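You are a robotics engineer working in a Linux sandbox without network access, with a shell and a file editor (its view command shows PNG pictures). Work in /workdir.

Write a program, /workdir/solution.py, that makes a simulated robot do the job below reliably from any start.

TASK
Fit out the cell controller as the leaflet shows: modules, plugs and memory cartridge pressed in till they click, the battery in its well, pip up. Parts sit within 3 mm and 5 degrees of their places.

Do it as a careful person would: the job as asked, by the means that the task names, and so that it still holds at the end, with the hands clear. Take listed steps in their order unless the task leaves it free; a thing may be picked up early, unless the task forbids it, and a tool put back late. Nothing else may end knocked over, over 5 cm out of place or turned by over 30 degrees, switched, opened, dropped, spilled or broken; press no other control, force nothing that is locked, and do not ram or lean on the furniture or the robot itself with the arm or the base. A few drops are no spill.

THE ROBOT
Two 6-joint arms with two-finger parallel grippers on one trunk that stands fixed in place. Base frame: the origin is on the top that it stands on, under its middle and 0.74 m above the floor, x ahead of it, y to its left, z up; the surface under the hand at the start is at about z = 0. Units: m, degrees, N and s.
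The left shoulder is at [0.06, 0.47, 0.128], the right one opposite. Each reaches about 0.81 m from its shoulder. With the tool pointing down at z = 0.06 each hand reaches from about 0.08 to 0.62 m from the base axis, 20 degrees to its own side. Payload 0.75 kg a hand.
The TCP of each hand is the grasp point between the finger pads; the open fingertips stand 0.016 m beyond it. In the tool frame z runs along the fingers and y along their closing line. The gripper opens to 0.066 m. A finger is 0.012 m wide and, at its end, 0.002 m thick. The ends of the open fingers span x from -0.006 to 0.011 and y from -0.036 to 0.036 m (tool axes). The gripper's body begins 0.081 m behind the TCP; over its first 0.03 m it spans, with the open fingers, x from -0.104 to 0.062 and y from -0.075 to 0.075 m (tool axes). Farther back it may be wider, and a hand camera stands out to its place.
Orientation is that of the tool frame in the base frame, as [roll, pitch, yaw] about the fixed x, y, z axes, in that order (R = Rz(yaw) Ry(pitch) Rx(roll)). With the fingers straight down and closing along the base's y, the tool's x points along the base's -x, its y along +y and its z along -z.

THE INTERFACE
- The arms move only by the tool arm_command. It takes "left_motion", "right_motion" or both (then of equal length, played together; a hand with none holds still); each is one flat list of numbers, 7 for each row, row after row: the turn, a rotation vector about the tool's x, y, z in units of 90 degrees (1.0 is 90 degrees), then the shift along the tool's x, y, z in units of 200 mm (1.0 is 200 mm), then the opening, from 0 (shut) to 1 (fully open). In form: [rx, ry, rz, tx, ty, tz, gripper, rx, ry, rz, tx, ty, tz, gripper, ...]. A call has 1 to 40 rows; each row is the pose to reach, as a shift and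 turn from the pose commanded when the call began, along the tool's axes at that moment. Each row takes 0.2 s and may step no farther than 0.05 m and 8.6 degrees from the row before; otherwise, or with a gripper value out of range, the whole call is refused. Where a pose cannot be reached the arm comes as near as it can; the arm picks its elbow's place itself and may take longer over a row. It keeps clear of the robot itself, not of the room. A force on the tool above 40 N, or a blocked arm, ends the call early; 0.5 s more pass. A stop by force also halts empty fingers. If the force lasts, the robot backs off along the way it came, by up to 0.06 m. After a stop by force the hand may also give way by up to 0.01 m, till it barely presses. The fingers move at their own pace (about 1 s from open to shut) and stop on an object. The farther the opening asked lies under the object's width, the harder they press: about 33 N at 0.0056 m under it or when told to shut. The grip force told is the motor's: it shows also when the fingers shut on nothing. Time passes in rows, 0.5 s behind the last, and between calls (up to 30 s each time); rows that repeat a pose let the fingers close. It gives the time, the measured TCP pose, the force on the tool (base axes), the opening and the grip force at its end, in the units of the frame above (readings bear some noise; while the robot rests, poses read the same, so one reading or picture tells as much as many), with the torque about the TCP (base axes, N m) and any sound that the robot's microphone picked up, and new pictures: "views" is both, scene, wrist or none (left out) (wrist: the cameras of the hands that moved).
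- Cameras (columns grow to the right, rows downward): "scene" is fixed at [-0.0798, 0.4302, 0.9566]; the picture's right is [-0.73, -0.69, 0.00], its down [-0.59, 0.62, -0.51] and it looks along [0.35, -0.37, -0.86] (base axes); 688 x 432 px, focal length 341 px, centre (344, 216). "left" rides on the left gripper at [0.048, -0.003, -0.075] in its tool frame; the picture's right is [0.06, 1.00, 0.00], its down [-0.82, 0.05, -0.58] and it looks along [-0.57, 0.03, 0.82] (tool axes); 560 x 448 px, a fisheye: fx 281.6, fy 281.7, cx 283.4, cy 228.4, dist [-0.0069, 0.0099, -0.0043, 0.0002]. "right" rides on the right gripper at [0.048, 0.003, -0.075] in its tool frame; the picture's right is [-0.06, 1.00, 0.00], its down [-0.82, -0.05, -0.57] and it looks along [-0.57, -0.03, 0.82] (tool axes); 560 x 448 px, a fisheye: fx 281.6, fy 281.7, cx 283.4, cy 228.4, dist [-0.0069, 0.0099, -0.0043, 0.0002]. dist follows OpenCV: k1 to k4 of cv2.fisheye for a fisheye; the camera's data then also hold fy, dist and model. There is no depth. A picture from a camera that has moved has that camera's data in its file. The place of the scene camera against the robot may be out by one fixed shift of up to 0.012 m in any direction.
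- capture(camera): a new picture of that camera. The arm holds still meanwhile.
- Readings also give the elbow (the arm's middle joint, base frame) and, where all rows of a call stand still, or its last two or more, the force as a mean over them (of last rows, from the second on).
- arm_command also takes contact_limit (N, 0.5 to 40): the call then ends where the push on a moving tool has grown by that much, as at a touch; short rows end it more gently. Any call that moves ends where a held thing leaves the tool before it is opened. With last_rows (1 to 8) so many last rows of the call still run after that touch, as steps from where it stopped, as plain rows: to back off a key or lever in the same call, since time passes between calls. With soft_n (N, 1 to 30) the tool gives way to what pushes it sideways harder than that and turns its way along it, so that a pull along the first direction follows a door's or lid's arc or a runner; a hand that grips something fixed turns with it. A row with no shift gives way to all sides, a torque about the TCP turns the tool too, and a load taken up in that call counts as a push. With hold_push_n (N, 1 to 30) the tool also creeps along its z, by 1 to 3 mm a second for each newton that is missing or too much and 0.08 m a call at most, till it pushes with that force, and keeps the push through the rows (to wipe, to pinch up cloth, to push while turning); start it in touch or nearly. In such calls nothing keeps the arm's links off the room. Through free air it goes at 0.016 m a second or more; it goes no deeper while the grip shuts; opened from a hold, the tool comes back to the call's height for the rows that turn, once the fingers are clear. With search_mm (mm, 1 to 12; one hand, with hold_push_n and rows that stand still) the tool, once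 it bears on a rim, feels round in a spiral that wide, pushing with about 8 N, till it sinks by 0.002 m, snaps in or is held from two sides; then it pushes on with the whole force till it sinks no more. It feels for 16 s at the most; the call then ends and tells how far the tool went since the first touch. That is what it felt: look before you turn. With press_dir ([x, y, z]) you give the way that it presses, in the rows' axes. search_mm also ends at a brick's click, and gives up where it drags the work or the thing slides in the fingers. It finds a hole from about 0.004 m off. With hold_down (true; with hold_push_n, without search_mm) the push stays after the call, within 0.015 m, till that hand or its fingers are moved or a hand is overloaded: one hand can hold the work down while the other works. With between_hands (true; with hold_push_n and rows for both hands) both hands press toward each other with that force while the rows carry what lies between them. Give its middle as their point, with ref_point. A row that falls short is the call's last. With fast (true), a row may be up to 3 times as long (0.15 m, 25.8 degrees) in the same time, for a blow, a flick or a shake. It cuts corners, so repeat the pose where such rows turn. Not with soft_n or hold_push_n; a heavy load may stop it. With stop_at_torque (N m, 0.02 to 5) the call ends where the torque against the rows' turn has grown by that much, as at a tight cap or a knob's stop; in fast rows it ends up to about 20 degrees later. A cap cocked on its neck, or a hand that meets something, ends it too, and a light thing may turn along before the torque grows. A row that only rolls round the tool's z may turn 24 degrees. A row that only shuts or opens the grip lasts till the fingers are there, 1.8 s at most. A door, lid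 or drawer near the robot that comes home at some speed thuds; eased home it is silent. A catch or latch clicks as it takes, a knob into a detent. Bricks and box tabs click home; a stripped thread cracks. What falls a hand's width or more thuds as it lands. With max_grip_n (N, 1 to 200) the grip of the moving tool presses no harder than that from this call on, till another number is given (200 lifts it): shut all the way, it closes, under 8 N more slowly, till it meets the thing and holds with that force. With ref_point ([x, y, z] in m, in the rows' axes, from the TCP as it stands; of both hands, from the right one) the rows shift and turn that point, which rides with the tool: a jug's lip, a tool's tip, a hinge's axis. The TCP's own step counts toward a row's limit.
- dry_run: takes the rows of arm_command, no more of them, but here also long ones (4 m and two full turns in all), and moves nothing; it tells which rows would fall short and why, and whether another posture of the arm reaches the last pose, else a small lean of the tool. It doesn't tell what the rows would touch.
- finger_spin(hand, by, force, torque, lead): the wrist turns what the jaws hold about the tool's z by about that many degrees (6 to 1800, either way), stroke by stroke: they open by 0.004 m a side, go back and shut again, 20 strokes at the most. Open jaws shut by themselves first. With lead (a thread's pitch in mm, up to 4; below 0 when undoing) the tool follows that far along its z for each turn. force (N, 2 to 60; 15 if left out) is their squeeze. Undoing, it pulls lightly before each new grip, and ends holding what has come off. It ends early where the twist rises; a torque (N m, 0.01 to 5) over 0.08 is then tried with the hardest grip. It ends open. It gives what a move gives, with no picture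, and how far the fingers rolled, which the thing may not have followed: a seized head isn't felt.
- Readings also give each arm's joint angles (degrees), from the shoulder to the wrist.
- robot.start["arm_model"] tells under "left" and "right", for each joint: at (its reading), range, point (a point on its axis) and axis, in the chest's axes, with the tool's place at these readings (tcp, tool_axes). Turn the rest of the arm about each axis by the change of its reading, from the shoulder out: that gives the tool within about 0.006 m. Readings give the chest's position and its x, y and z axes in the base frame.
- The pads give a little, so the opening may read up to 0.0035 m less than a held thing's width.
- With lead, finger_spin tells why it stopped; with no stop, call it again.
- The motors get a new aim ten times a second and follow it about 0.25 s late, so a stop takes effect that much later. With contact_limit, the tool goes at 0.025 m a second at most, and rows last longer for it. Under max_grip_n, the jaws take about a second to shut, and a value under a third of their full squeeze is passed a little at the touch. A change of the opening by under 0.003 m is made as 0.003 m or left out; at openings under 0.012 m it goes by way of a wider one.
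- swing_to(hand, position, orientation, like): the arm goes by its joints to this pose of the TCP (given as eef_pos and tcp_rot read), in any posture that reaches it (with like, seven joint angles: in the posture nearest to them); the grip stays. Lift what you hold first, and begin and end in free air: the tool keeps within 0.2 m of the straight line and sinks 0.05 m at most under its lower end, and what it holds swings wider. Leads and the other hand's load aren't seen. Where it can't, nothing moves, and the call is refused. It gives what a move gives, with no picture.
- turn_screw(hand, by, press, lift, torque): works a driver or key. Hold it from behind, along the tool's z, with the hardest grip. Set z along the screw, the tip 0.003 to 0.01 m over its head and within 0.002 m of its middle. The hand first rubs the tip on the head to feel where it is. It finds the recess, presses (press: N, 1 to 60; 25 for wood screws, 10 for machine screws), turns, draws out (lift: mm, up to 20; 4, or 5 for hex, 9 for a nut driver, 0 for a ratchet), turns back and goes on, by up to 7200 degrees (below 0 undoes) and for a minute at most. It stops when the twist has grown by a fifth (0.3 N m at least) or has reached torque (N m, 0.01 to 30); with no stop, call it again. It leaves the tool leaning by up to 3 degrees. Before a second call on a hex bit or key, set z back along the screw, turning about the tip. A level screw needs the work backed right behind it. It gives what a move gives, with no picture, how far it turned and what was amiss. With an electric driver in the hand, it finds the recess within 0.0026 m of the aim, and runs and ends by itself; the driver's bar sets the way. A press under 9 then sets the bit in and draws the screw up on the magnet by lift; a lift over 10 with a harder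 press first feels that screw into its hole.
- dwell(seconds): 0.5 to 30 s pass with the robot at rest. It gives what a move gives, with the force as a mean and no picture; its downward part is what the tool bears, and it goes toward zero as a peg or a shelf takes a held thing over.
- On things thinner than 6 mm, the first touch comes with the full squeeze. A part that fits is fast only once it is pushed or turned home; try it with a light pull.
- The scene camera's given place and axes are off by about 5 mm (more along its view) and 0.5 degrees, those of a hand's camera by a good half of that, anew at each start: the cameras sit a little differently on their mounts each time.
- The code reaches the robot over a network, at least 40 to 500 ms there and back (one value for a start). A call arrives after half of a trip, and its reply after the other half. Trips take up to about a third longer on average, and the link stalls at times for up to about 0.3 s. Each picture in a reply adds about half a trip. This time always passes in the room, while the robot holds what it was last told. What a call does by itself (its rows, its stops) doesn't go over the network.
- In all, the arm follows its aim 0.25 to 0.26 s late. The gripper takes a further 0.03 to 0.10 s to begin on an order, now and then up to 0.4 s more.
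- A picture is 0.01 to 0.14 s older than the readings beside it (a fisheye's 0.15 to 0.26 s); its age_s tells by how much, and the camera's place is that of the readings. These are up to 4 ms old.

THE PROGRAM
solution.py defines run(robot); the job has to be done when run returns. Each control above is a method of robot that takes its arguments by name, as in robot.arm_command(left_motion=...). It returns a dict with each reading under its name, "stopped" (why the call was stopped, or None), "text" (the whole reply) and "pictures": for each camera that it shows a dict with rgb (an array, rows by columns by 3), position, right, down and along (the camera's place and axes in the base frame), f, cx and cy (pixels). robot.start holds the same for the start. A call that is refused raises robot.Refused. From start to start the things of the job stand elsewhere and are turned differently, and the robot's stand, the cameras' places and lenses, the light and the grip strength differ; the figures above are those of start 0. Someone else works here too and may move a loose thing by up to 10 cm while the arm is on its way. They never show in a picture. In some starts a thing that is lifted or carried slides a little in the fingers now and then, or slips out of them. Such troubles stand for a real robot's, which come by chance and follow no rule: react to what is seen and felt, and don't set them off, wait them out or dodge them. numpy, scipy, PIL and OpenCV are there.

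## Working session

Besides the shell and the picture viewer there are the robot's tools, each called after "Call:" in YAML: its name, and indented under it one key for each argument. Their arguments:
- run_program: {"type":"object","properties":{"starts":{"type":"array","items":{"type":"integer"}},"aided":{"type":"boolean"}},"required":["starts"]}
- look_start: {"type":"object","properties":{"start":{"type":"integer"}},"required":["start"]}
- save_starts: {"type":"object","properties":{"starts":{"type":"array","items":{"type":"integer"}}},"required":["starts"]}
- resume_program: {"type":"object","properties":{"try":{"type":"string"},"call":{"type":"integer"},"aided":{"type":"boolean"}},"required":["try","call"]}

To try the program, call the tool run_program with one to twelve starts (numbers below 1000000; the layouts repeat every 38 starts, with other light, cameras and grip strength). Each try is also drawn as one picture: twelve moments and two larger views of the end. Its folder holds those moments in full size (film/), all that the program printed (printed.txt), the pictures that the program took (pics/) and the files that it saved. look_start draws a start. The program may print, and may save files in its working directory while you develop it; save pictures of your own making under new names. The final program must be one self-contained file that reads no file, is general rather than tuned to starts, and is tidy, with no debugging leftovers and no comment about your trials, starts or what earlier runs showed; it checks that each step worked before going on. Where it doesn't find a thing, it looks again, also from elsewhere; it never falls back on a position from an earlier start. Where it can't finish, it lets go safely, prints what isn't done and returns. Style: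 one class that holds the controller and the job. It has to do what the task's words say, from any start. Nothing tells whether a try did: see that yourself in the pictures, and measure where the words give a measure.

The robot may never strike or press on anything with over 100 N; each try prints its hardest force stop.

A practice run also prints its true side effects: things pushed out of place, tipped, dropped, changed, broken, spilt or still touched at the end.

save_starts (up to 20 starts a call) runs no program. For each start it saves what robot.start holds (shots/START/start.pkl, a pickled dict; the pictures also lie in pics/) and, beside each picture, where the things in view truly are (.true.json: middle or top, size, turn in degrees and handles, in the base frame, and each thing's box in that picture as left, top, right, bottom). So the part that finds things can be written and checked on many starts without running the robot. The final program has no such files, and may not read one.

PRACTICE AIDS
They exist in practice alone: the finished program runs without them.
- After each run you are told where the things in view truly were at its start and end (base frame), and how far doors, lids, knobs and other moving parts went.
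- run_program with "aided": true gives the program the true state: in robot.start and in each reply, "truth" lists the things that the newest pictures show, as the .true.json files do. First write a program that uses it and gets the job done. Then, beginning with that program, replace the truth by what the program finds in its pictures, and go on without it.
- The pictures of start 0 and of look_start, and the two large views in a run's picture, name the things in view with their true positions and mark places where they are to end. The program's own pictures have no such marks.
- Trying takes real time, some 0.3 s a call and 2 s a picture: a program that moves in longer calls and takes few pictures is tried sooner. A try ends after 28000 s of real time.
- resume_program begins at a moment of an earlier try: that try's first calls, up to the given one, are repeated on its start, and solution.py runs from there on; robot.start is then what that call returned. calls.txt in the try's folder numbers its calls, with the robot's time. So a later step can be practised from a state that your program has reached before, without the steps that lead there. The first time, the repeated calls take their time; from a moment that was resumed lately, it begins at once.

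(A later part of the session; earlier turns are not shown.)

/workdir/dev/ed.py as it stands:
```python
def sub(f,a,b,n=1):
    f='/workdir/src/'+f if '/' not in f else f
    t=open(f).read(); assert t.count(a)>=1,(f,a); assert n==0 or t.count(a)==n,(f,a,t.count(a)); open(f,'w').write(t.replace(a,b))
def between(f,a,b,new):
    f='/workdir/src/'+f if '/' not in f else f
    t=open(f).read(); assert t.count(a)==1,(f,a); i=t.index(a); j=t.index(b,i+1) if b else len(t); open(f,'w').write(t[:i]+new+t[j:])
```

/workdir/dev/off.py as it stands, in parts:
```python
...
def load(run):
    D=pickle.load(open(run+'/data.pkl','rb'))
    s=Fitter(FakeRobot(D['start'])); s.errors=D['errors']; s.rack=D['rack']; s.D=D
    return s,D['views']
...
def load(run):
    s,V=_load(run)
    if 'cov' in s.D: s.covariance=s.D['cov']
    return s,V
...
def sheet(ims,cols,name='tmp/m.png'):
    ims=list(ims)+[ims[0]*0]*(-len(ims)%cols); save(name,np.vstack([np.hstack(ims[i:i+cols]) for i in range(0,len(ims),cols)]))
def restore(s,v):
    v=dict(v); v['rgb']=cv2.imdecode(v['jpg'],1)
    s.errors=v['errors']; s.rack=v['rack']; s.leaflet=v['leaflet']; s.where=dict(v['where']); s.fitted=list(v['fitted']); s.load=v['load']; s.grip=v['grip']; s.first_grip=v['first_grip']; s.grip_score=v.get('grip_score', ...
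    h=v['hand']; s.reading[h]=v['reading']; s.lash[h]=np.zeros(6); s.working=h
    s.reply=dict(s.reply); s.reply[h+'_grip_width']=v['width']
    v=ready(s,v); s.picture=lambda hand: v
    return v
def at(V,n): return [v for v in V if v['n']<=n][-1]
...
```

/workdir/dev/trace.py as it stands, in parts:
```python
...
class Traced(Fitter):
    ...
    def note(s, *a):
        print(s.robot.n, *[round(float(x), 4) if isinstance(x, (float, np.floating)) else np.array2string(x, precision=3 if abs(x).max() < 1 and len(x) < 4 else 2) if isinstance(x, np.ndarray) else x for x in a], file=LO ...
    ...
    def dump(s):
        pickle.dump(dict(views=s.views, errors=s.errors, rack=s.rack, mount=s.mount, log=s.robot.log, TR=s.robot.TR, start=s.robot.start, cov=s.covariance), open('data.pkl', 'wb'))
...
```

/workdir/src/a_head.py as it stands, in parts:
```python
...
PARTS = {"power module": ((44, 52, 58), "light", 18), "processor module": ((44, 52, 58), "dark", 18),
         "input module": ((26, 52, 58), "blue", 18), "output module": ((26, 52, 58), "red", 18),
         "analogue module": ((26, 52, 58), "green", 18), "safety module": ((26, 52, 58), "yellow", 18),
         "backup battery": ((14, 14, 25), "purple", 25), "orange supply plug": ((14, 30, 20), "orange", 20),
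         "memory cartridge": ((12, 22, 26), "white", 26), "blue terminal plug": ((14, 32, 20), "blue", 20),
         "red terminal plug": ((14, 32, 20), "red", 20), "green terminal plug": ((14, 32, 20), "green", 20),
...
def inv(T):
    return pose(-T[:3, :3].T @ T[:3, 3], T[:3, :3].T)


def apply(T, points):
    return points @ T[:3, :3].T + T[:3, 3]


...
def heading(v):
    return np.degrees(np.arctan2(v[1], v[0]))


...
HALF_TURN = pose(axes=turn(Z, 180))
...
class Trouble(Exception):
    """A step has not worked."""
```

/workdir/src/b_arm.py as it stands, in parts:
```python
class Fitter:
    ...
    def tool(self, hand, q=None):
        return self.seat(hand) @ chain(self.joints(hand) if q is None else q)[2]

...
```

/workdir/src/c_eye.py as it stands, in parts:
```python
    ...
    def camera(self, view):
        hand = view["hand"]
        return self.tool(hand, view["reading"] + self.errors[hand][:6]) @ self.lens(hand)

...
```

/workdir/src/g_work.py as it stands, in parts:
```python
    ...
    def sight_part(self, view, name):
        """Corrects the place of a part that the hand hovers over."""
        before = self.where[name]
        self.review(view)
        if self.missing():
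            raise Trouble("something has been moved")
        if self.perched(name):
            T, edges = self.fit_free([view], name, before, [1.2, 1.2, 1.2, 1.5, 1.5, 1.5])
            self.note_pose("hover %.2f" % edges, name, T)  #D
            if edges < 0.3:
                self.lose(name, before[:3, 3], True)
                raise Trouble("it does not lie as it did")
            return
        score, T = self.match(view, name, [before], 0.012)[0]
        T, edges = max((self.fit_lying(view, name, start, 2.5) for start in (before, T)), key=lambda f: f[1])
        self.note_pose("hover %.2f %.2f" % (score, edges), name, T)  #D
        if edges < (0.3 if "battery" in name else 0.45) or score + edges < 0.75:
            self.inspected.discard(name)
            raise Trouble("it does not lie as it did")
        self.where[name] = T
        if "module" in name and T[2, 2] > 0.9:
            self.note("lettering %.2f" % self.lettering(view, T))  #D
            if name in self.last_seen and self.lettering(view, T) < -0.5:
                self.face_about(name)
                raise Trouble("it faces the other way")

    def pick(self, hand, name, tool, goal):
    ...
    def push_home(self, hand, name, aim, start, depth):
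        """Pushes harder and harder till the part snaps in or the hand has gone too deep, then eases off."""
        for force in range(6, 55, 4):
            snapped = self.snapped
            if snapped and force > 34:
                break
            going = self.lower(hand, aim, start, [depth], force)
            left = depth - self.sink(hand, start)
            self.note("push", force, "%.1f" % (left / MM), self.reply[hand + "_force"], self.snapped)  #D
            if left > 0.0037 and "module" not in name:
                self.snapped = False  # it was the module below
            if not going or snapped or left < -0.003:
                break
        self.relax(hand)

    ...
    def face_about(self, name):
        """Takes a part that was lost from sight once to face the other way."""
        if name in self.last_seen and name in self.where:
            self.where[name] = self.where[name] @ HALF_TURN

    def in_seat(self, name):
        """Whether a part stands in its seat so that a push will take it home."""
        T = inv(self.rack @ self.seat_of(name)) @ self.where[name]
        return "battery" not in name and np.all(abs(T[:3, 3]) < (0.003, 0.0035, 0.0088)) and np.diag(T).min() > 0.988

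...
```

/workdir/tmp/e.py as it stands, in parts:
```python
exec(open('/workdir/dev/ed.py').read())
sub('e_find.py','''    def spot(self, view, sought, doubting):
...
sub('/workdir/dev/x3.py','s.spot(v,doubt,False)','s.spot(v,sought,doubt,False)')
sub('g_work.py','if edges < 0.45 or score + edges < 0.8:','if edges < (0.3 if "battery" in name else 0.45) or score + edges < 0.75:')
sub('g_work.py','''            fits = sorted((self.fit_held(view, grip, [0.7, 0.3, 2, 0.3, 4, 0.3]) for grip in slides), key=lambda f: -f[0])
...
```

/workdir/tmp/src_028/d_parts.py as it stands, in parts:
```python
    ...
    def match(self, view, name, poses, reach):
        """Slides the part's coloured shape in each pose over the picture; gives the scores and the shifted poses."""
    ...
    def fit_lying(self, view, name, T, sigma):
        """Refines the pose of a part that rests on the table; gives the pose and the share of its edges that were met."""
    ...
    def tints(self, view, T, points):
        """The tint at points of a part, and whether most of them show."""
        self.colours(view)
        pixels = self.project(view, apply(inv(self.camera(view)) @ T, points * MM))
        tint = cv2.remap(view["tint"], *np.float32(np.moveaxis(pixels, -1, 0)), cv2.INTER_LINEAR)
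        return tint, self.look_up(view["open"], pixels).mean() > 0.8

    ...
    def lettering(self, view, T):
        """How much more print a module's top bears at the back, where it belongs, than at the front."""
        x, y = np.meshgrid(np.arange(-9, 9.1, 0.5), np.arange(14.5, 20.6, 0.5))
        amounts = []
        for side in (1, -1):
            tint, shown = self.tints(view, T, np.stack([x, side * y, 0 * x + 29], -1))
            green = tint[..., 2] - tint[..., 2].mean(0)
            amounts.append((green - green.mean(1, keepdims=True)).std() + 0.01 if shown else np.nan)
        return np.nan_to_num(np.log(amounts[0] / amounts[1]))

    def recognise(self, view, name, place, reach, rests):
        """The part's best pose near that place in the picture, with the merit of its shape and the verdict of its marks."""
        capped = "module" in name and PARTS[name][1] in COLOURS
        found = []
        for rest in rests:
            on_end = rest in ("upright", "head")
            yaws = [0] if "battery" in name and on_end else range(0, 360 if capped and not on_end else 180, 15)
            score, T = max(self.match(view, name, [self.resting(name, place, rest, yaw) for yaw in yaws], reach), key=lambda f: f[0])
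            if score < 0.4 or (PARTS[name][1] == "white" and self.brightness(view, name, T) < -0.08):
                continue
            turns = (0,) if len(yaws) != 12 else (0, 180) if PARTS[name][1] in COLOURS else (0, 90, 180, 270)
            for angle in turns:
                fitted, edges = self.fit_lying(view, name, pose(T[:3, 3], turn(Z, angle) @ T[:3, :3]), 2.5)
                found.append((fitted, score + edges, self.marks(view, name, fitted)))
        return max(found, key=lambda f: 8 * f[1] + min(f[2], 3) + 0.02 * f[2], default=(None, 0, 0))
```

```bash
cd /workdir; export OMP_NUM_THREADS=1 OPENBLAS_NUM_THREADS=1; python3 - <<'E'
import glob,numpy as np
ok={};bad=[]
for f in sorted(glob.glob('runs/02[3-9]*/log.txt')+glob.glob('runs/030*/log.txt')):
    seq=[];kind='';name=''
    def flush():
        global seq
        if len(seq)>2:
            good=any(s for _,_,s in seq)
            if good:
                for F,l,s in seq:
                    if not s: ok.setdefault((('module' in name),F),[]).append((l,f[5:17],kind))
            else: bad.append((f[5:17],name,kind,' '.join('%d:%.1f'%(F,l) for F,l,_ in seq if F in(3,6,14,22,30,38))))
        seq=[]
    for m in open(f):
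        w=m.split()
        if len(w)<2: continue
        if w[1] in('PLAN','PRESS'): flush(); name=' '.join(w[2:4]); kind=w[1]
        elif w[1]=='push':
            if seq and int(w[2])<=seq[-1][0]: flush()
            seq.append((int(w[2]),float(w[3]),w[-1]=='True'))
        elif w[1] in('DONE','TROUBLE'): flush()
for k in sorted(ok):
    if k[1] in (3,10,14,18,22,26,30,34):
        v=sorted(ok[k])[::-1]; print(k,len(v),'median %.1f'%np.median([x[0] for x in v]),[ (x[0],x[1][:3]+x[1][-3:],x[2][:2]) for x in v[:5]])
for b in bad: print(b)
E
python3 - <<'E'
exec(open('/workdir/dev/off.py').read())
s,V=load('runs/030_start249')
ims=[]
for n in (297,395,478,601):
    v=restore(s,at(V,n)); ims.append(v['rgb'][:330,100:460]); print(n,v['truth']['safety module'], heading(s.where['safety module'][:3,0]))
sheet(ims,4)
E
```

```text
(False, 3) 257 median 4.5 [(8.9, '029188', 'PL'), (6.8, '02476/', 'PL'), (6.7, '02488/', 'PL'), (6.5, '030246', 'PL'), (6.4, '025140', 'PL')]
(False, 10) 264 median 4.0 [(8.1, '029188', 'PL'), (6.8, '02476/', 'PL'), (6.6, '02488/', 'PL'), (6.4, '030246', 'PL'), (6.3, '025140', 'PL')]
(False, 14) 264 median 3.7 [(8.1, '029188', 'PL'), (6.6, '02488/', 'PL'), (6.3, '025140', 'PL'), (5.8, '027184', 'PL'), (5.8, '02476/', 'PL')]
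(False, 18) 261 median 3.4 [(8.1, '029188', 'PL'), (6.7, '02488/', 'PL'), (6.3, '025140', 'PL'), (5.1, '02476/', 'PL'), (5.0, '030227', 'PL')]
(False, 22) 221 median 2.9 [(6.6, '02488/', 'PL'), (4.4, '025135', 'PL'), (4.4, '02476/', 'PL'), (4.3, '02488/', 'PL'), (4.2, '030240', 'PL')]
(False, 26) 149 median 2.6 [(5.6, '029188', 'PL'), (4.0, '02476/', 'PL'), (3.9, '030243', 'PL'), (3.9, '029187', 'PR'), (3.9, '025135', 'PL')]
(False, 30) 68 median 2.2 [(4.9, '029188', 'PL'), (3.4, '029184', 'PR'), (3.3, '029187', 'PR'), (3.3, '026180', 'PL'), (3.3, '02485/', 'PL')]
(False, 34) 17 median 1.8 [(3.2, '029187', 'PR'), (2.9, '030246', 'PL'), (2.5, '029190', 'PL'), (2.3, '030243', 'PL'), (2.2, '025134', 'PL')]
(True, 3) 280 median 5.4 [(7.2, '030237', 'PL'), (7.1, '030240', 'PL'), (7.1, '029189', 'PL'), (7.1, '029188', 'PL'), (7.1, '025134', 'PL')]
(True, 10) 289 median 4.7 [(12.4, '027182', 'PR'), (6.4, '026180', 'PL'), (6.2, '029189', 'PL'), (6.1, '026181', 'PL'), (6.1, '025132', 'PL')]
(True, 14) 289 median 4.6 [(12.4, '027182', 'PR'), (6.1, '026180', 'PL'), (5.9, '030237', 'PL'), (5.9, '026183', 'PL'), (5.9, '026181', 'PL')]
(True, 18) 274 median 4.3 [(10.6, '027182', 'PR'), (6.0, '026180', 'PL'), (5.9, '026181', 'PL'), (5.8, '026181', 'PL'), (5.8, '025137', 'PL')]
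(True, 22) 202 median 4.1 [(5.8, '026180', 'PL'), (5.3, '029189', 'PL'), (5.3, '026181', 'PL'), (5.2, '029183', 'PL'), (5.2, '025139', 'PL')]
(True, 26) 121 median 3.8 [(5.2, '029183', 'PL'), (5.0, '029189', 'PL'), (5.0, '025134', 'PL'), (4.9, '025130', 'PL'), (4.8, '025134', 'PL')]
(True, 30) 37 median 3.6 [(4.8, '025130', 'PL'), (4.6, '025139', 'PL'), (4.5, '030237', 'PL'), (4.4, '030227', 'PL'), (4.4, '025134', 'PL')]
(True, 34) 4 median 2.9 [(3.8, '02482/', 'PL'), (3.5, '02476/', 'PL'), (2.2, '029189', 'PR'), (1.9, '029190', 'PR')]
('023_start39/', 'blue terminal', 'PLAN', '')
('023_start46/', 'memory cartridge', 'PLAN', '')
('023_start60/', 'output module', 'PLAN', '')
('024_start87/', 'red terminal', 'PLAN', '3:4.2 6:3.9 14:3.0 22:3.0 30:1.4')
('025_start129', 'memory cartridge', 'PLAN', '3:1.9 6:1.9 14:1.8 22:-0.0')
('025_start133', 'safety module', 'PLAN', '3:3.9 6:3.9 14:3.7 22:2.5 30:1.5')
('025_start133', 'red terminal', 'PLAN', '3:4.1 6:3.0 14:2.9 22:1.6')
('025_start139', 'memory cartridge', 'PLAN', '3:3.0 6:2.8 14:2.5 22:1.2')
('026_start180', 'memory cartridge', 'PLAN', '3:4.2 6:3.9 14:2.7 22:1.2')
('026_start185', 'memory cartridge', 'PLAN', '3:5.9 6:5.8 14:5.8 22:5.8 30:5.6')
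('027_start181', 'processor module', 'PRESS', '6:6.4 14:5.4 22:5.2 30:4.7')
('027_start183', 'power module', 'PRESS', '6:7.9 14:7.9 22:7.9 30:7.9 38:7.9')
('027_start184', 'power module', 'PRESS', '6:7.8 14:7.8 22:7.7 30:7.7')
('027_start185', 'red terminal', 'PLAN', '3:5.2 6:5.0 14:4.5 22:3.3 30:1.8 38:1.4')
('029_start184', 'power module', 'PRESS', '6:8.0 14:8.1 22:7.4 30:7.2 38:7.6')
('029_start187', 'input module', 'PRESS', '6:9.4 14:9.0 22:9.0 30:9.0 38:8.8')
('029_start187', 'input module', 'PRESS', '6:9.0 14:8.5 22:8.5 30:8.4')
('029_start188', 'output module', 'PRESS', '6:8.2 14:8.1 22:8.0 30:8.0 38:8.0')
('029_start188', 'output module', 'PRESS', '6:8.0 14:8.0 22:7.9 30:7.9 38:7.9')
('029_start190', 'output module', 'PLAN', '3:9.3 6:9.3 14:9.3 22:9.3 30:9.3 38:9.3')
('030_start237', 'memory cartridge', 'PLAN', '3:6.7 6:6.6 14:6.0 22:5.6 30:5.5 38:5.5')
('030_start237', 'memory cartridge', 'PLAN', '3:6.8 6:6.8 14:6.8 22:6.8 30:6.8 38:6.8')
('030_start249', 'safety module', 'PLAN', '3:6.9 6:6.7 14:6.7 22:6.5 30:6.3 38:6.2')
('030_start249', 'safety module', 'PLAN', '3:6.9 6:6.9 14:6.9 22:6.8 30:6.8 38:6.8')
('030_start249', 'safety module', 'PLAN', '3:8.7 6:6.9 14:6.5 22:6.5 30:6.4')
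('030_start249', 'safety module', 'PLAN', '3:8.7 6:8.1 14:8.1 22:8.0 30:8.0 38:8.0')
('030_start249', 'safety module', 'PLAN', '3:7.1 6:7.1 14:6.6 22:6.5 30:6.5 38:6.3')
('030_start249', 'safety module', 'PLAN', '3:7.1 6:6.9 14:6.9 22:6.7 30:6.7')
('030_start249', 'safety module', 'PLAN', '3:6.6 6:6.0 14:6.0 22:6.0 30:5.6')
('030_start249', 'safety module', 'PLAN', '3:6.3 6:6.3 14:6.2 22:6.2 30:6.2 38:6.2')
('030_start249', 'safety module', 'PLAN', '3:7.4 6:7.2 14:6.8 22:6.8 30:6.8')
('030_start249', 'safety module', 'PLAN', '3:7.0 6:7.0 14:6.9 22:6.9 30:6.9 38:6.9')
('030_start249', 'safety module', 'PLAN', '3:7.3 6:6.7 14:6.7 22:6.7 30:6.7')
297 {'name': 'safety module', 'centre': [0.324, -0.199, 0.029], 'size': [0.026, 0.052, 0.058], 'yaw': -53.0, 'tilt': 0, 'foot_top_z': [0.0, 0.058]} 125.80866991861858
395 {'name': 'safety module', 'centre': [0.32, -0.194, 0.029], 'size': [0.026, 0.052, 0.058], 'yaw': -54.0, 'tilt': 0, 'foot_top_z': [0.0, 0.058]} 125.86368678409912
478 {'name': 'safety module', 'centre': [0.256, -0.197, 0.029], 'size': [0.026, 0.052, 0.058], 'yaw': 16.0, 'tilt': 0, 'foot_top_z': [0.0, 0.058]} -164.5208000196587
601 {'name': 'safety module', 'centre': [0.254, -0.199, 0.029], 'size': [0.026, 0.052, 0.058], 'yaw': 15.0, 'tilt': 0, 'foot_top_z': [0.0, 0.058]} 15.902996910269392
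```

View /workdir/tmp/m.png

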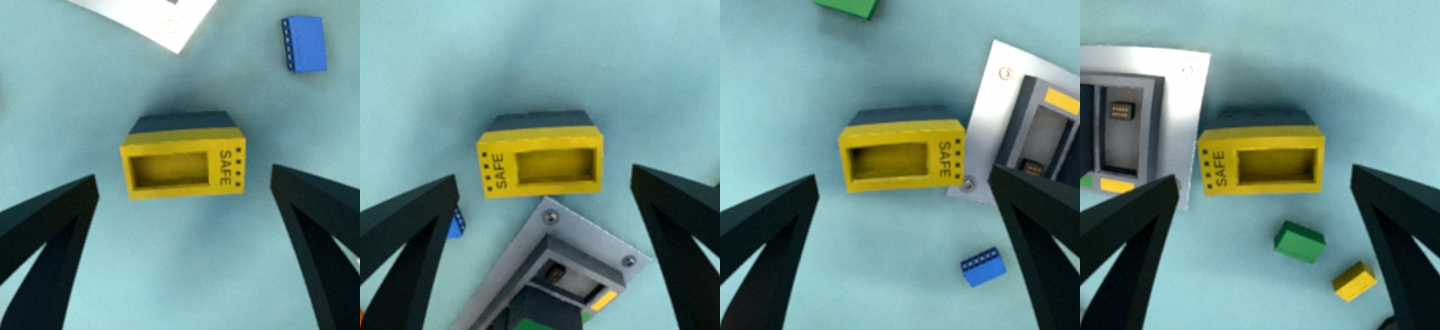

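```bash
cd /workdir; export OMP_NUM_THREADS=1 OPENBLAS_NUM_THREADS=1; cat > dev/f1.py <<'E'
exec(open('/workdir/dev/off.py').read())
out=[]
for run in sorted(glob.glob('runs/02[4579]*')+glob.glob('runs/030*'))[int(sys.argv[1])::2]:
    try: s,V=load(run)
    except Exception as e: print(run,e); continue
    for v0 in V:
        if v0['tag']!='pick' or v0['load']: continue
        s.errors=v0['errors']; tool=s.tool(v0['hand'],v0['reading']+s.errors[v0['hand']][:6])
        c=[n for n,T in v0['where'].items() if 'module' in n and n not in v0['fitted'] and T[2,2]>0.99 and np.linalg.norm((T-tool)[:2,3])<0.035 and T[2,3]<0.032]
        if not c or c[0] not in v0['truth']: continue
        name=c[0]; v=restore(s,v0); before=s.where[name]; t=v['truth'][name]
        score,T=s.match(v,name,[before],0.012)[0]
        T,edges=max((s.fit_lying(v,name,st,2.5) for st in (before,T)),key=lambda f:f[1])
        d=np.cos(np.radians(heading(T[:3,0])-t['yaw']))
        if edges<0.45 or abs(d)<0.95 or t['tilt']>5: continue
        flips=[]
        for U in (T,T@HALF_TURN):
            U2,e=s.fit_lying(v,name,U,1.0)
            x,y=np.meshgrid(np.arange(-24,24.1,0.5),np.arange(-28,28.1,0.5))
            flips.append((e,s.lettering(v,U2),s.tints(v,U2,np.stack([x,y,0*x+29],-1))[0]))
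        x,y=np.meshgrid(np.arange(-24,24.1,0.5),np.arange(-28,28.1,0.5))
        out.append(dict(run=run,n=v['n'],name=name,right=d>0,flips=flips,top=s.tints(v,T,np.stack([x,y,0*x+29],-1))[0],tilt=np.degrees(np.arcsin(tool[2,0])),eye=apply(inv(T),s.camera(v)[:3,3]),letter=s.lettering(v,T)))
pickle.dump(out,open('tmp/face%s.pkl'%sys.argv[1],'wb')); print(len(out))
E
(python3 dev/f1.py 0 & python3 dev/f1.py 1; wait) 2>&1 | tail; python3 - <<'E'
exec(open('/workdir/dev/off.py').read())
D=pickle.load(open('tmp/face0.pkl','rb'))+pickle.load(open('tmp/face1.pkl','rb'))
ims=[]
for name in list(PARTS)[:6]:
    d=[e for e in D if e['name']==name]
    L=np.array([e['letter']*(1 if e['right'] else -1) for e in d]); E=np.array([(e['flips'][0][0]-e['flips'][1][0])*(1 if e['right'] else -1) for e in d])
    print(name,len(d),sum(not e['right'] for e in d),'letter',np.percentile(L,[0,5,25,50]),'edges',np.percentile(E,[0,5,25,50]))
    for i in np.argsort(L)[[0,1,2,3,5,8,12,20,30,-1]]:
        g=d[i]['top'][...,2]; g=g if d[i]['right'] else g[::-1,::-1]
        g=np.clip(128+250*(g-np.median(g[10:-10,28:-28])),0,255); ims.append(np.dstack([cv2.resize(g[::-1],None,fx=1.3,fy=1.3)]*3))
sheet(ims,10)
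E
```

```text
159
180
power module 59 2 letter [0.4   0.592 0.886 1.018] edges [-0.041 -0.018  0.018  0.043]
processor module 59 3 letter [0.717 0.772 1.023 1.242] edges [-0.079 -0.074 -0.033 -0.014]
input module 55 0 letter [0.313 0.625 0.918 1.089] edges [-0.002  0.015  0.039  0.053]
output module 58 3 letter [1.148 1.448 1.732 1.938] edges [0.027 0.032 0.047 0.059]
analogue module 54 1 letter [0.204 0.306 0.63  0.868] edges [0.023 0.037 0.046 0.059]
safety module 54 5 letter [-0.106 -0.017  0.138  0.685] edges [0.    0.011 0.026 0.042]
```

View /workdir/tmp/m.png

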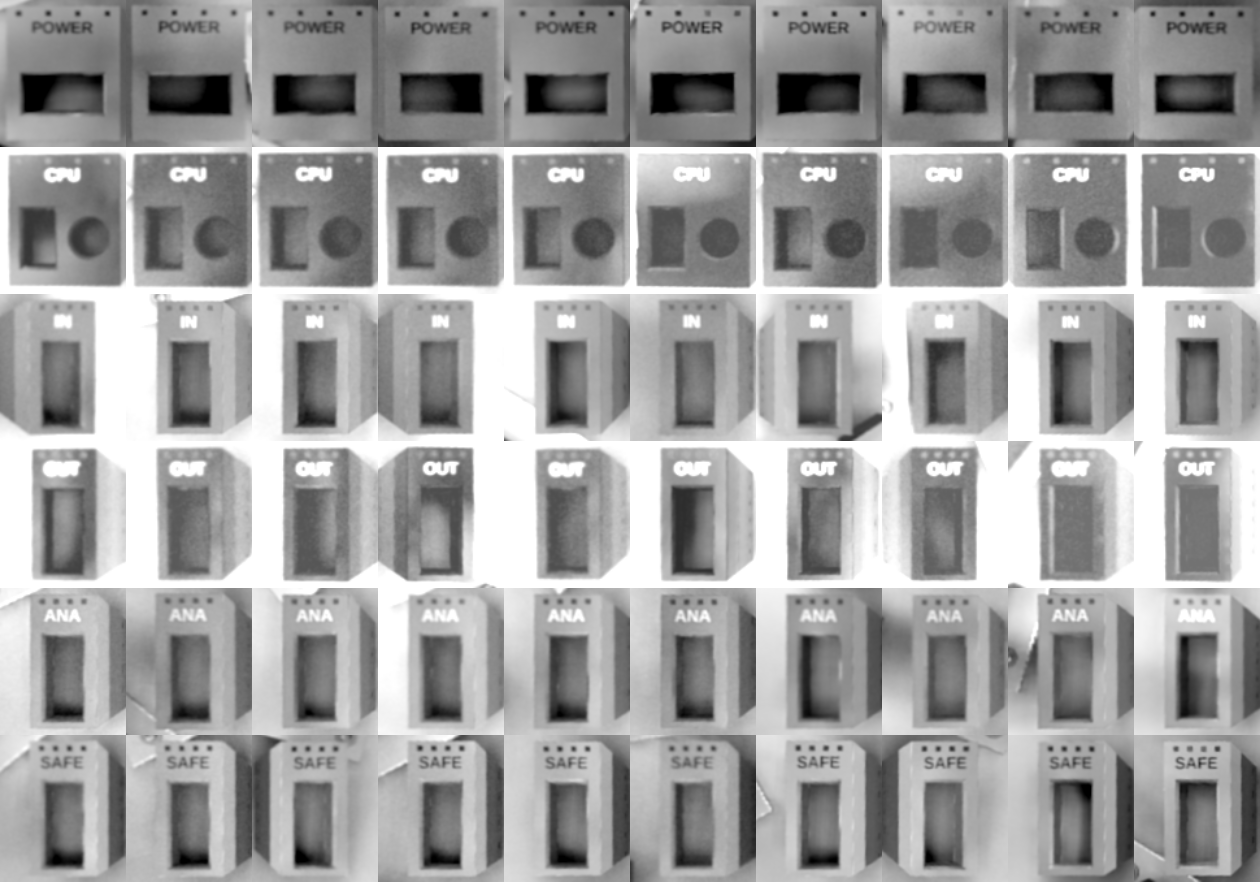

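```bash
cd /workdir; export OMP_NUM_THREADS=1 OPENBLAS_NUM_THREADS=1; python3 - <<'E'
exec(open('/workdir/dev/off.py').read())
D=pickle.load(open('tmp/face0.pkl','rb'))+pickle.load(open('tmp/face1.pkl','rb'))
xs,ys=np.arange(-24,24.1,0.5),np.arange(-28,28.1,0.5)
def f(top,hw,y0,y1,sig,floor):
    a=[]
    for t in (top,top[::-1,::-1]):
        g=np.ascontiguousarray(t[(ys>=y0)&(ys<=y1)][:,abs(xs)<=hw][...,2])
        g=g-g.mean(0); g=g-g.mean(1,keepdims=True)
        if sig: g=g-cv2.GaussianBlur(g,(0,0),sig)
        a.append(cv2.GaussianBlur(g,(0,0),0.8).std()+floor)
    return np.log(a[0]/a[1])
for hw in (6,7,9):
  for y0,y1 in ((14.5,20.5),(13.5,20.5),(13.5,19.5)):
    for sig,floor in ((2,0.002),(3,0.003)):
        print(hw,y0,y1,sig,[ '%.2f/%.2f'%tuple(np.percentile([f(e['top'],hw,y0,y1,sig,floor)*(1 if e['right'] else -1) for e in D if e['name']==n],[0,50])) for n in list(PARTS)[:6]])
E
```

```text
6 14.5 20.5 2 ['0.87/1.56', '1.09/1.87', '1.07/1.66', '1.59/2.50', '1.01/1.60', '0.68/1.47']
6 14.5 20.5 3 ['0.82/1.45', '0.93/1.70', '0.99/1.66', '1.41/2.40', '0.74/1.40', '0.46/1.27']
6 13.5 20.5 2 ['0.45/1.33', '1.06/1.83', '1.07/1.62', '1.62/2.47', '1.01/1.55', '0.72/1.46']
6 13.5 20.5 3 ['0.39/1.20', '0.92/1.68', '1.04/1.66', '1.40/2.34', '0.69/1.34', '0.48/1.23']
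6 13.5 19.5 2 ['0.40/1.30', '1.10/1.88', '1.03/1.60', '1.69/2.52', '1.08/1.64', '0.78/1.48']
6 13.5 19.5 3 ['0.30/1.18', '1.04/1.72', '1.00/1.63', '1.47/2.41', '0.78/1.44', '0.48/1.30']
7 14.5 20.5 2 ['0.80/1.46', '1.02/1.85', '0.92/1.59', '1.72/2.46', '1.11/1.58', '0.64/1.48']
7 14.5 20.5 3 ['0.77/1.34', '0.86/1.68', '0.82/1.61', '1.57/2.43', '0.84/1.44', '0.45/1.27']
7 13.5 20.5 2 ['0.39/1.24', '1.04/1.82', '0.91/1.55', '1.77/2.44', '1.10/1.53', '0.68/1.43']
7 13.5 20.5 3 ['0.31/1.07', '0.86/1.65', '0.87/1.60', '1.64/2.39', '0.80/1.38', '0.49/1.26']
7 13.5 19.5 2 ['0.34/1.23', '1.04/1.85', '0.83/1.50', '1.85/2.52', '1.14/1.67', '0.80/1.50']
7 13.5 19.5 3 ['0.22/1.01', '0.93/1.68', '0.81/1.55', '1.68/2.46', '0.87/1.51', '0.49/1.33']
9 14.5 20.5 2 ['0.84/1.40', '1.01/1.83', '0.84/1.45', '1.72/2.42', '0.87/1.44', '0.49/1.19']
9 14.5 20.5 3 ['0.77/1.30', '0.83/1.68', '0.70/1.47', '1.57/2.33', '0.61/1.31', '0.25/1.00']
9 13.5 20.5 2 ['0.40/1.10', '1.01/1.73', '0.78/1.37', '1.75/2.34', '0.83/1.38', '0.47/1.16']
9 13.5 20.5 3 ['0.28/0.92', '0.85/1.64', '0.70/1.43', '1.66/2.33', '0.58/1.24', '0.25/0.98']
9 13.5 19.5 2 ['0.38/1.06', '0.97/1.70', '0.63/1.29', '1.78/2.38', '0.86/1.46', '0.48/1.28']
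9 13.5 19.5 3 ['0.25/0.89', '0.88/1.60', '0.56/1.36', '1.71/2.39', '0.62/1.31', '0.26/1.07']
```

```bash
cd /workdir; python3 - <<'E'
exec(open('/workdir/dev/ed.py').read())
between('d_parts.py','''        """How much more print a module's top''','''    def recognise(''','''        """How much more fine print a module's top bears at the back, where it belongs, than at the front."""
        x, y = np.meshgrid(np.arange(-6, 6.1, 0.5), np.arange(14.5, 20.6, 0.5))
        amounts = []
        for side in (1, -1):
            tint, shown = self.tints(view, T, np.stack([x, side * y, 0 * x + 29], -1))
            green = tint[..., 2] - tint[..., 2].mean(0)
            green = green - green.mean(1, keepdims=True)
            fine = cv2.GaussianBlur(green - cv2.GaussianBlur(green, (0, 0), 2), (0, 0), 0.8)
            amounts.append(fine.std() + 0.002 if shown else np.nan)
        return np.nan_to_num(np.log(amounts[0] / amounts[1]))

''')
sub('g_work.py','''        if "module" in name and T[2, 2] > 0.9:
            self.note("lettering %.2f" % self.lettering(view, T))  #D
            if name in self.last_seen and self.lettering(view, T) < -0.5:
                self.face_about(name)
                raise Trouble("it faces the other way")
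''','''        "module" in name and T[2, 2] > 0.9 and self.note("lettering %.2f" % self.lettering(view, T))  #D
        if "module" in name and T[2, 2] > 0.9 and self.lettering(view, T) < -0.4:
            self.where[name] = T @ HALF_TURN
            raise Trouble("it faces the other way")
''')
between('g_work.py','''        self.face_about(name)
        raise Trouble("it does not go in")''','''    def in_seat(''','''        if "module" not in name and name in self.last_seen and name in self.where:
            self.where[name] = self.where[name] @ HALF_TURN  # it may have turned round while it was out of sight
        raise Trouble("it does not go in")

''')
sub('g_work.py','''        """Pushes harder and harder till the part snaps in or the hand has gone too deep, then eases off."""''','''        """Pushes harder and harder till the part snaps in, is blocked or the hand has gone too deep; then eases off."""''')
sub('g_work.py','''            if not going or snapped or left < -0.003:''','''            if not going or snapped or left < -0.003 or (force > 24 and left > 0.0055):''')
E
dev/build.sh dev/drop.py
```

```text
1994 solution.py
```

Call:
run_program:
  starts: [187,188,191,192,193,194,195,196]
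  aided: true

```text
start 187: the program ran to its end; ended at 2533 s after 955 calls; force stops 2, the hardest at 42 N; side effects: none; picture: runs/031_start187/film.png
truly, at the start (base frame, m): backup battery middle [0.135, 0.154, 0.013], turned 49.0 degrees; power module middle [0.251, 0.106, 0.022], turned -77.0 degrees; processor module middle [-0.015, 0.122, 0.022], turned -26.0 degrees; input module middle [0.066, 0.283, 0.013], turned -26.0 degrees; output module middle [0.246, -0.067, 0.013], turned 145.0 degrees; analogue module middle [0.19, -0.251, 0.013], turned 21.0 degrees; safety module middle [-0.005, -0.168, 0.013], turned 88.0 degrees; blue terminal plug middle [0.228, -0.165, 0.007], turned 170.0 degrees; red terminal plug middle [0.366, -0.282, 0.007], turned -64.0 degrees; green terminal plug middle [0.204, -0.367, 0.007], turned 36.0 degrees; yellow terminal plug middle [0.043, -0.255, 0.007], turned 177.0 degrees; orange supply plug middle [0.167, 0.299, 0.007], turned 112.0 degrees; memory cartridge middle [0.092, 0.209, 0.006], turned 5.0 degrees; leaflet middle [0.408, -0.01, 0.133], turned -92.0 degrees
truly, at the end (base frame, m): backup battery middle [0.137, 0.008, 0.075], turned 48.0 degrees; power module middle [0.145, 0.067, 0.041], turned -90.0 degrees; processor module middle [0.145, 0.018, 0.041], turned -91.0 degrees; input module middle [0.145, -0.022, 0.041], turned -90.0 degrees; output module middle [0.145, -0.054, 0.041], turned -90.0 degrees; analogue module middle [0.145, -0.084, 0.041], turned -90.0 degrees; safety module middle [0.145, -0.116, 0.041], turned -90.0 degrees; blue terminal plug middle [0.139, -0.022, 0.073], turned -90.0 degrees; red terminal plug middle [0.139, -0.053, 0.072],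 turned -90.0 degrees; green terminal plug middle [0.139, -0.084, 0.072], turned -90.0 degrees; yellow terminal plug middle [0.139, -0.116, 0.072], turned -90.0 degrees; orange supply plug middle [0.137, 0.067, 0.072], turned -90.0 degrees; memory cartridge middle [0.138, 0.028, 0.075], turned 90.0 degrees
All parts are fitted.

start 188: the program ran to its end; ended at 2150 s after 904 calls; force stops 0; side effects: none; picture: runs/031_start188/film.png
truly, at the start (base frame, m): backup battery middle [0.21, 0.307, 0.013], turned 39.0 degrees; power module middle [0.358, 0.119, 0.022], turned -133.0 degrees; processor module middle [0.238, 0.166, 0.022], turned -109.0 degrees; input module middle [0.187, 0.039, 0.013], turned -48.0 degrees; output module middle [0.207, -0.523, 0.013], turned -131.0 degrees; analogue module middle [0.251, -0.378, 0.013], turned -92.0 degrees; safety module middle [0.144, -0.129, 0.013], turned -162.0 degrees; blue terminal plug middle [0.51, -0.375, 0.007], turned 29.0 degrees; red terminal plug middle [0.381, -0.223, 0.007], turned -114.0 degrees; green terminal plug middle [0.161, -0.219, 0.007], turned 179.0 degrees; yellow terminal plug middle [0.374, -0.014, 0.007], turned 25.0 degrees; orange supply plug middle [0.203, -0.064, 0.007], turned 52.0 degrees; memory cartridge middle [0.395, -0.099, 0.006], turned -167.0 degrees; leaflet middle [0.598, 0.057, 0.133], turned -83.0 degrees
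truly, at the end (base frame, m): backup battery middle [0.288, -0.041, 0.075], turned 45.0 degrees; power module middle [0.295, 0.016, 0.041], turned -90.0 degrees; processor module middle [0.295, -0.032, 0.042], turned -90.0 degrees; input module middle [0.295, -0.073, 0.041], turned -90.0 degrees; output module middle [0.295, -0.103, 0.041], turned -90.0 degrees; analogue module middle [0.295, -0.135, 0.041], turned -90.0 degrees; safety module middle [0.295, -0.166, 0.041], turned -89.0 degrees; blue terminal plug middle [0.289, -0.073, 0.072], turned -90.0 degrees; red terminal plug middle [0.289, -0.103, 0.072], turned -90.0 degrees; green terminal plug middle [0.289, -0.135, 0.072], turned -90.0 degrees; yellow terminal plug middle [0.289, -0.166, 0.072], turned -90.0 degrees; orange supply plug middle [0.287, 0.017, 0.072], turned -90.0 degrees; memory cartridge middle [0.288, -0.021, 0.075], turned -90.0 degrees
All parts are fitted.

start 191: the program ran to its end; ended at 1717 s after 754 calls; force stops 0; side effects: none; picture: runs/031_start191/film.png
truly, at the start (base frame, m): backup battery middle [0.118, 0.17, 0.013], turned -84.0 degrees; power module middle [0.35, 0.156, 0.022], turned -74.0 degrees; processor module middle [0.43, 0.332, 0.022], turned -140.0 degrees; input module middle [0.284, 0.252, 0.013], turned 108.0 degrees; output module middle [0.287, -0.261, 0.013], turned 150.0 degrees; analogue module middle [0.407, -0.375, 0.013], turned 20.0 degrees; safety module middle [0.401, -0.189, 0.013], turned 74.0 degrees; blue terminal plug middle [0.393, -0.273, 0.007], turned 173.0 degrees; red terminal plug middle [0.253, 0.133, 0.007], turned 151.0 degrees; green terminal plug middle [0.124, -0.351, 0.007], turned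 -166.0 degrees; yellow terminal plug middle [0.329, -0.464, 0.007], turned -9.0 degrees; orange supply plug middle [0.358, 0.282, 0.007], turned 57.0 degrees; memory cartridge middle [0.183, 0.244, 0.006], turned 109.0 degrees; leaflet middle [0.569, -0.033, 0.133], turned -92.0 degrees
truly, at the end (base frame, m): backup battery middle [0.288, -0.042, 0.075], turned -147.0 degrees; power module middle [0.295, 0.016, 0.041], turned -90.0 degrees; processor module middle [0.295, -0.033, 0.041], turned -90.0 degrees; input module middle [0.295, -0.072, 0.041], turned -90.0 degrees; output module middle [0.295, -0.104, 0.041], turned -90.0 degrees; analogue module middle [0.295, -0.135, 0.041], turned -90.0 degrees; safety module middle [0.295, -0.166, 0.041], turned -90.0 degrees; blue terminal plug middle [0.289, -0.072, 0.072], turned -90.0 degrees; red terminal plug middle [0.289, -0.104, 0.072], turned -90.0 degrees; green terminal plug middle [0.289, -0.135, 0.072], turned -90.0 degrees; yellow terminal plug middle [0.289, -0.166, 0.072], turned -90.0 degrees; orange supply plug middle [0.287, 0.016, 0.072], turned -90.0 degrees; memory cartridge middle [0.288, -0.023, 0.075], turned -92.0 degrees
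All parts are fitted.

start 192: the program ran to its end; ended at 2051 s after 775 calls; force stops 0; side effects: none; picture: runs/031_start192/film.png
truly, at the start (base frame, m): backup battery middle [0.318, 0.112, 0.013], turned 52.0 degrees; power module middle [0.174, 0.329, 0.022], turned 76.0 degrees; processor module middle [0.376, 0.261, 0.022], turned 107.0 degrees; input module middle [0.169, 0.166, 0.013], turned 52.0 degrees; output module middle [0.423, -0.143, 0.013], turned -88.0 degrees; analogue module middle [0.23, -0.472, 0.013], turned 140.0 degrees; safety module middle [0.375, -0.401, 0.013], turned 133.0 degrees; blue terminal plug middle [0.313, -0.305, 0.007], turned -163.0 degrees; red terminal plug middle [0.413, -0.027, 0.007], turned 63.0 degrees; green terminal plug middle [0.41, -0.23, 0.007], turned 128.0 degrees; yellow terminal plug middle [0.314, -0.251, 0.007], turned -99.0 degrees; orange supply plug middle [0.398, 0.076, 0.007], turned -7.0 degrees; memory cartridge middle [0.383, 0.184, 0.006], turned 65.0 degrees; leaflet middle [0.617, -0.064, 0.133], turned -78.0 degrees
truly, at the end (base frame, m): backup battery middle [0.288, -0.042, 0.075], turned 56.0 degrees; power module middle [0.295, 0.017, 0.041], turned -90.0 degrees; processor module middle [0.295, -0.032, 0.041], turned -90.0 degrees; input module middle [0.295, -0.072, 0.041], turned -90.0 degrees; output module middle [0.295, -0.103, 0.041], turned -90.0 degrees; analogue module middle [0.295, -0.134, 0.041], turned -90.0 degrees; safety module middle [0.295, -0.165, 0.041], turned -90.0 degrees; blue terminal plug middle [0.289, -0.072, 0.072], turned -90.0 degrees; red terminal plug middle [0.289, -0.103, 0.072], turned -89.0 degrees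; green terminal plug middle [0.289, -0.135, 0.072], turned -90.0 degrees; yellow terminal plug middle [0.289, -0.165, 0.072], turned -90.0 degrees; orange supply plug middle [0.287, 0.017, 0.072], turned -90.0 degrees; memory cartridge middle [0.288, -0.022, 0.075], turned -91.0 degrees
All parts are fitted.

start 193: the program ran to its end; ended at 2153 s after 849 calls; force stops 0; side effects: none; picture: runs/031_start193/film.png
truly, at the start (base frame, m): backup battery middle [0.381, 0.391, 0.013], turned -153.0 degrees; power module middle [0.279, 0.297, 0.022], turned 109.0 degrees; processor module middle [0.093, -0.086, 0.022], turned 22.0 degrees; input module middle [0.164, 0.03, 0.013], turned 102.0 degrees; output module middle [0.142, -0.341, 0.013], turned 12.0 degrees; analogue module middle [0.301, -0.401, 0.013], turned -29.0 degrees; safety module middle [0.191, -0.088, 0.013], turned -107.0 degrees; blue terminal plug middle [0.39, -0.132, 0.007], turned 126.0 degrees; red terminal plug middle [0.225, -0.304, 0.007], turned 95.0 degrees; green terminal plug middle [0.563, -0.405, 0.007], turned 51.0 degrees; yellow terminal plug middle [0.436, -0.432, 0.007], turned -150.0 degrees; orange supply plug middle [0.386, 0.021, 0.007], turned 123.0 degrees; memory cartridge middle [0.304, 0.208, 0.006], turned -65.0 degrees; leaflet middle [0.554, 0.01, 0.133], turned -86.0 degrees
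truly, at the end (base frame, m): backup battery middle [0.288, -0.042, 0.075], turned -153.0 degrees; power module middle [0.295, 0.016, 0.041], turned -90.0 degrees; processor module middle [0.295, -0.033, 0.041], turned -90.0 degrees; input module middle [0.295, -0.073, 0.041], turned -90.0 degrees; output module middle [0.295, -0.104, 0.041], turned -90.0 degrees; analogue module middle [0.295, -0.135, 0.041], turned -90.0 degrees; safety module middle [0.295, -0.166, 0.041], turned -90.0 degrees; blue terminal plug middle [0.289, -0.073, 0.072], turned 90.0 degrees; red terminal plug middle [0.289, -0.104, 0.072], turned -90.0 degrees; green terminal plug middle [0.289, -0.135, 0.072], turned -89.0 degrees; yellow terminal plug middle [0.289, -0.166, 0.072], turned -90.0 degrees; orange supply plug middle [0.287, 0.016, 0.072], turned -90.0 degrees; memory cartridge middle [0.288, -0.023, 0.075], turned 90.0 degrees
All parts are fitted.

start 194: the program ran to its end; ended at 1844 s after 814 calls; force stops 0; side effects: none; picture: runs/031_start194/film.png
truly, at the start (base frame, m): backup battery middle [0.181, 0.121, 0.013], turned 48.0 degrees; power module middle [0.533, 0.409, 0.022], turned -153.0 degrees; processor module middle [0.1, 0.333, 0.022], turned 12.0 degrees; input module middle [0.347, 0.334, 0.013], turned -6.0 degrees; output module middle [0.18, -0.028, 0.013], turned -95.0 degrees; analogue module middle [0.434, 0.05, 0.013], turned 103.0 degrees; safety module middle [0.421, 0.153, 0.013], turned -16.0 degrees; blue terminal plug middle [0.242, -0.215, 0.007], turned -16.0 degrees; red terminal plug middle [0.387, -0.047, 0.007], turned -95.0 degrees; green terminal plug middle [0.303, -0.158, 0.007], turned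 -82.0 degrees; yellow terminal plug middle [0.209, -0.16, 0.007], turned -107.0 degrees; orange supply plug middle [0.268, 0.484, 0.007], turned 48.0 degrees; memory cartridge middle [0.186, 0.311, 0.006], turned 13.0 degrees
truly, at the end (base frame, m): backup battery middle [0.288, 0.057, 0.075], turned 48.0 degrees; power module middle [0.295, 0.116, 0.041], turned -90.0 degrees; processor module middle [0.295, 0.067, 0.041], turned -90.0 degrees; input module middle [0.295, 0.027, 0.041], turned -90.0 degrees; output module middle [0.295, -0.003, 0.041], turned -90.0 degrees; analogue module middle [0.295, -0.034, 0.041], turned -90.0 degrees; safety module middle [0.295, -0.065, 0.041], turned -90.0 degrees; blue terminal plug middle [0.289, 0.028, 0.072], turned -90.0 degrees; red terminal plug middle [0.289, -0.003, 0.072], turned -91.0 degrees; green terminal plug middle [0.289, -0.035, 0.072], turned 90.0 degrees; yellow terminal plug middle [0.289, -0.065, 0.072], turned -90.0 degrees; orange supply plug middle [0.287, 0.116, 0.072], turned -90.0 degrees; memory cartridge middle [0.288, 0.077, 0.075], turned -90.0 degrees
All parts are fitted.

start 195: the program ran to its end; ended at 4408 s after 1399 calls; force stops 2, the hardest at 46 N; side effects: none; picture: runs/031_start195/film.png
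truly, at the start (base frame, m): backup battery middle [0.088, 0.287, 0.013], turned -122.0 degrees; power module middle [0.281, 0.18, 0.022], turned -28.0 degrees; processor module middle [0.414, 0.406, 0.022], turned -83.0 degrees; input module middle [0.235, 0.362, 0.013], turned -105.0 degrees; output module middle [0.034, -0.214, 0.013], turned -109.0 degrees; analogue module middle [0.295, -0.104, 0.013], turned -23.0 degrees; safety module middle [0.229, 0.079, 0.013], turned 161.0 degrees; blue terminal plug middle [0.158, -0.229, 0.007], turned 76.0 degrees; red terminal plug middle [0.201, -0.334, 0.007], turned -5.0 degrees; green terminal plug middle [0.252, -0.23, 0.007], turned 122.0 degrees; yellow terminal plug middle [0.283, 0.017, 0.007], turned -106.0 degrees; orange supply plug middle [0.235, 0.002, 0.007], turned -102.0 degrees; memory cartridge middle [0.151, 0.222, 0.006], turned -64.0 degrees; leaflet middle [0.457, 0.083, 0.133], turned -88.0 degrees
truly, at the end (base frame, m): backup battery middle [0.137, 0.058, 0.075], turned 53.0 degrees; power module middle [0.145, 0.117, 0.041], turned -90.0 degrees; processor module middle [0.145, 0.068, 0.041], turned -90.0 degrees; input module middle [0.145, 0.028, 0.041], turned -91.0 degrees; output module middle [0.145, -0.004, 0.041], turned -90.0 degrees; analogue module middle [0.145, -0.035, 0.041], turned -90.0 degrees; safety module middle [0.145, -0.066, 0.041], turned -90.0 degrees; blue terminal plug middle [0.139, 0.028, 0.072], turned -91.0 degrees; red terminal plug middle [0.139, -0.004, 0.072], turned -90.0 degrees; green terminal plug middle [0.139, -0.034, 0.073], turned -91.0 degrees; yellow terminal plug middle [0.139, -0.066, 0.072], turned -90.0 degrees; orange supply plug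 middle [0.137, 0.117, 0.072], turned -90.0 degrees; memory cartridge middle [0.138, 0.078, 0.075], turned 90.0 degrees
All parts are fitted.

start 196: the program ran to its end; ended at 2871 s after 1099 calls; force stops 2, the hardest at 40 N; side effects: none; picture: runs/031_start196/film.png
truly, at the start (base frame, m): backup battery middle [0.152, 0.271, 0.013], turned 20.0 degrees; power module middle [0.221, 0.402, 0.022], turned -61.0 degrees; processor module middle [0.071, 0.286, 0.022], turned -12.0 degrees; input module middle [0.31, 0.434, 0.013], turned -75.0 degrees; output module middle [0.12, -0.28, 0.013], turned 67.0 degrees; analogue module middle [0.001, -0.128, 0.013], turned 157.0 degrees; safety module middle [0.265, 0.027, 0.013], turned 157.0 degrees; blue terminal plug middle [0.273, -0.142, 0.007], turned 117.0 degrees; red terminal plug middle [0.212, -0.231, 0.007], turned -65.0 degrees; green terminal plug middle [0.306, -0.211, 0.007], turned 19.0 degrees; yellow terminal plug middle [0.159, -0.137, 0.007], turned -140.0 degrees; orange supply plug middle [0.142, 0.34, 0.007], turned -138.0 degrees; memory cartridge middle [0.274, 0.205, 0.006], turned -8.0 degrees; leaflet middle [0.457, 0.169, 0.133], turned -95.0 degrees
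truly, at the end (base frame, m): backup battery middle [0.138, 0.107, 0.075], turned -10.0 degrees; power module middle [0.145, 0.167, 0.041], turned -90.0 degrees; processor module middle [0.145, 0.118, 0.041], turned -90.0 degrees; input module middle [0.145, 0.078, 0.041], turned -90.0 degrees; output module middle [0.145, 0.047, 0.041], turned -90.0 degrees; analogue module middle [0.145, 0.016, 0.041], turned -90.0 degrees; safety module middle [0.145, -0.015, 0.041], turned -90.0 degrees; blue terminal plug middle [0.139, 0.078, 0.072], turned -90.0 degrees; red terminal plug middle [0.139, 0.047, 0.072], turned -89.0 degrees; green terminal plug middle [0.139, 0.015, 0.072], turned -90.0 degrees; yellow terminal plug middle [0.139, -0.015, 0.072], turned -90.0 degrees; orange supply plug middle [0.137, 0.166, 0.072], turned -90.0 degrees; memory cartridge middle [0.138, 0.128, 0.075], turned 90.0 degrees; leaflet middle [0.457, 0.169, 0.133], turned -95.0 degrees
All parts are fitted.
```

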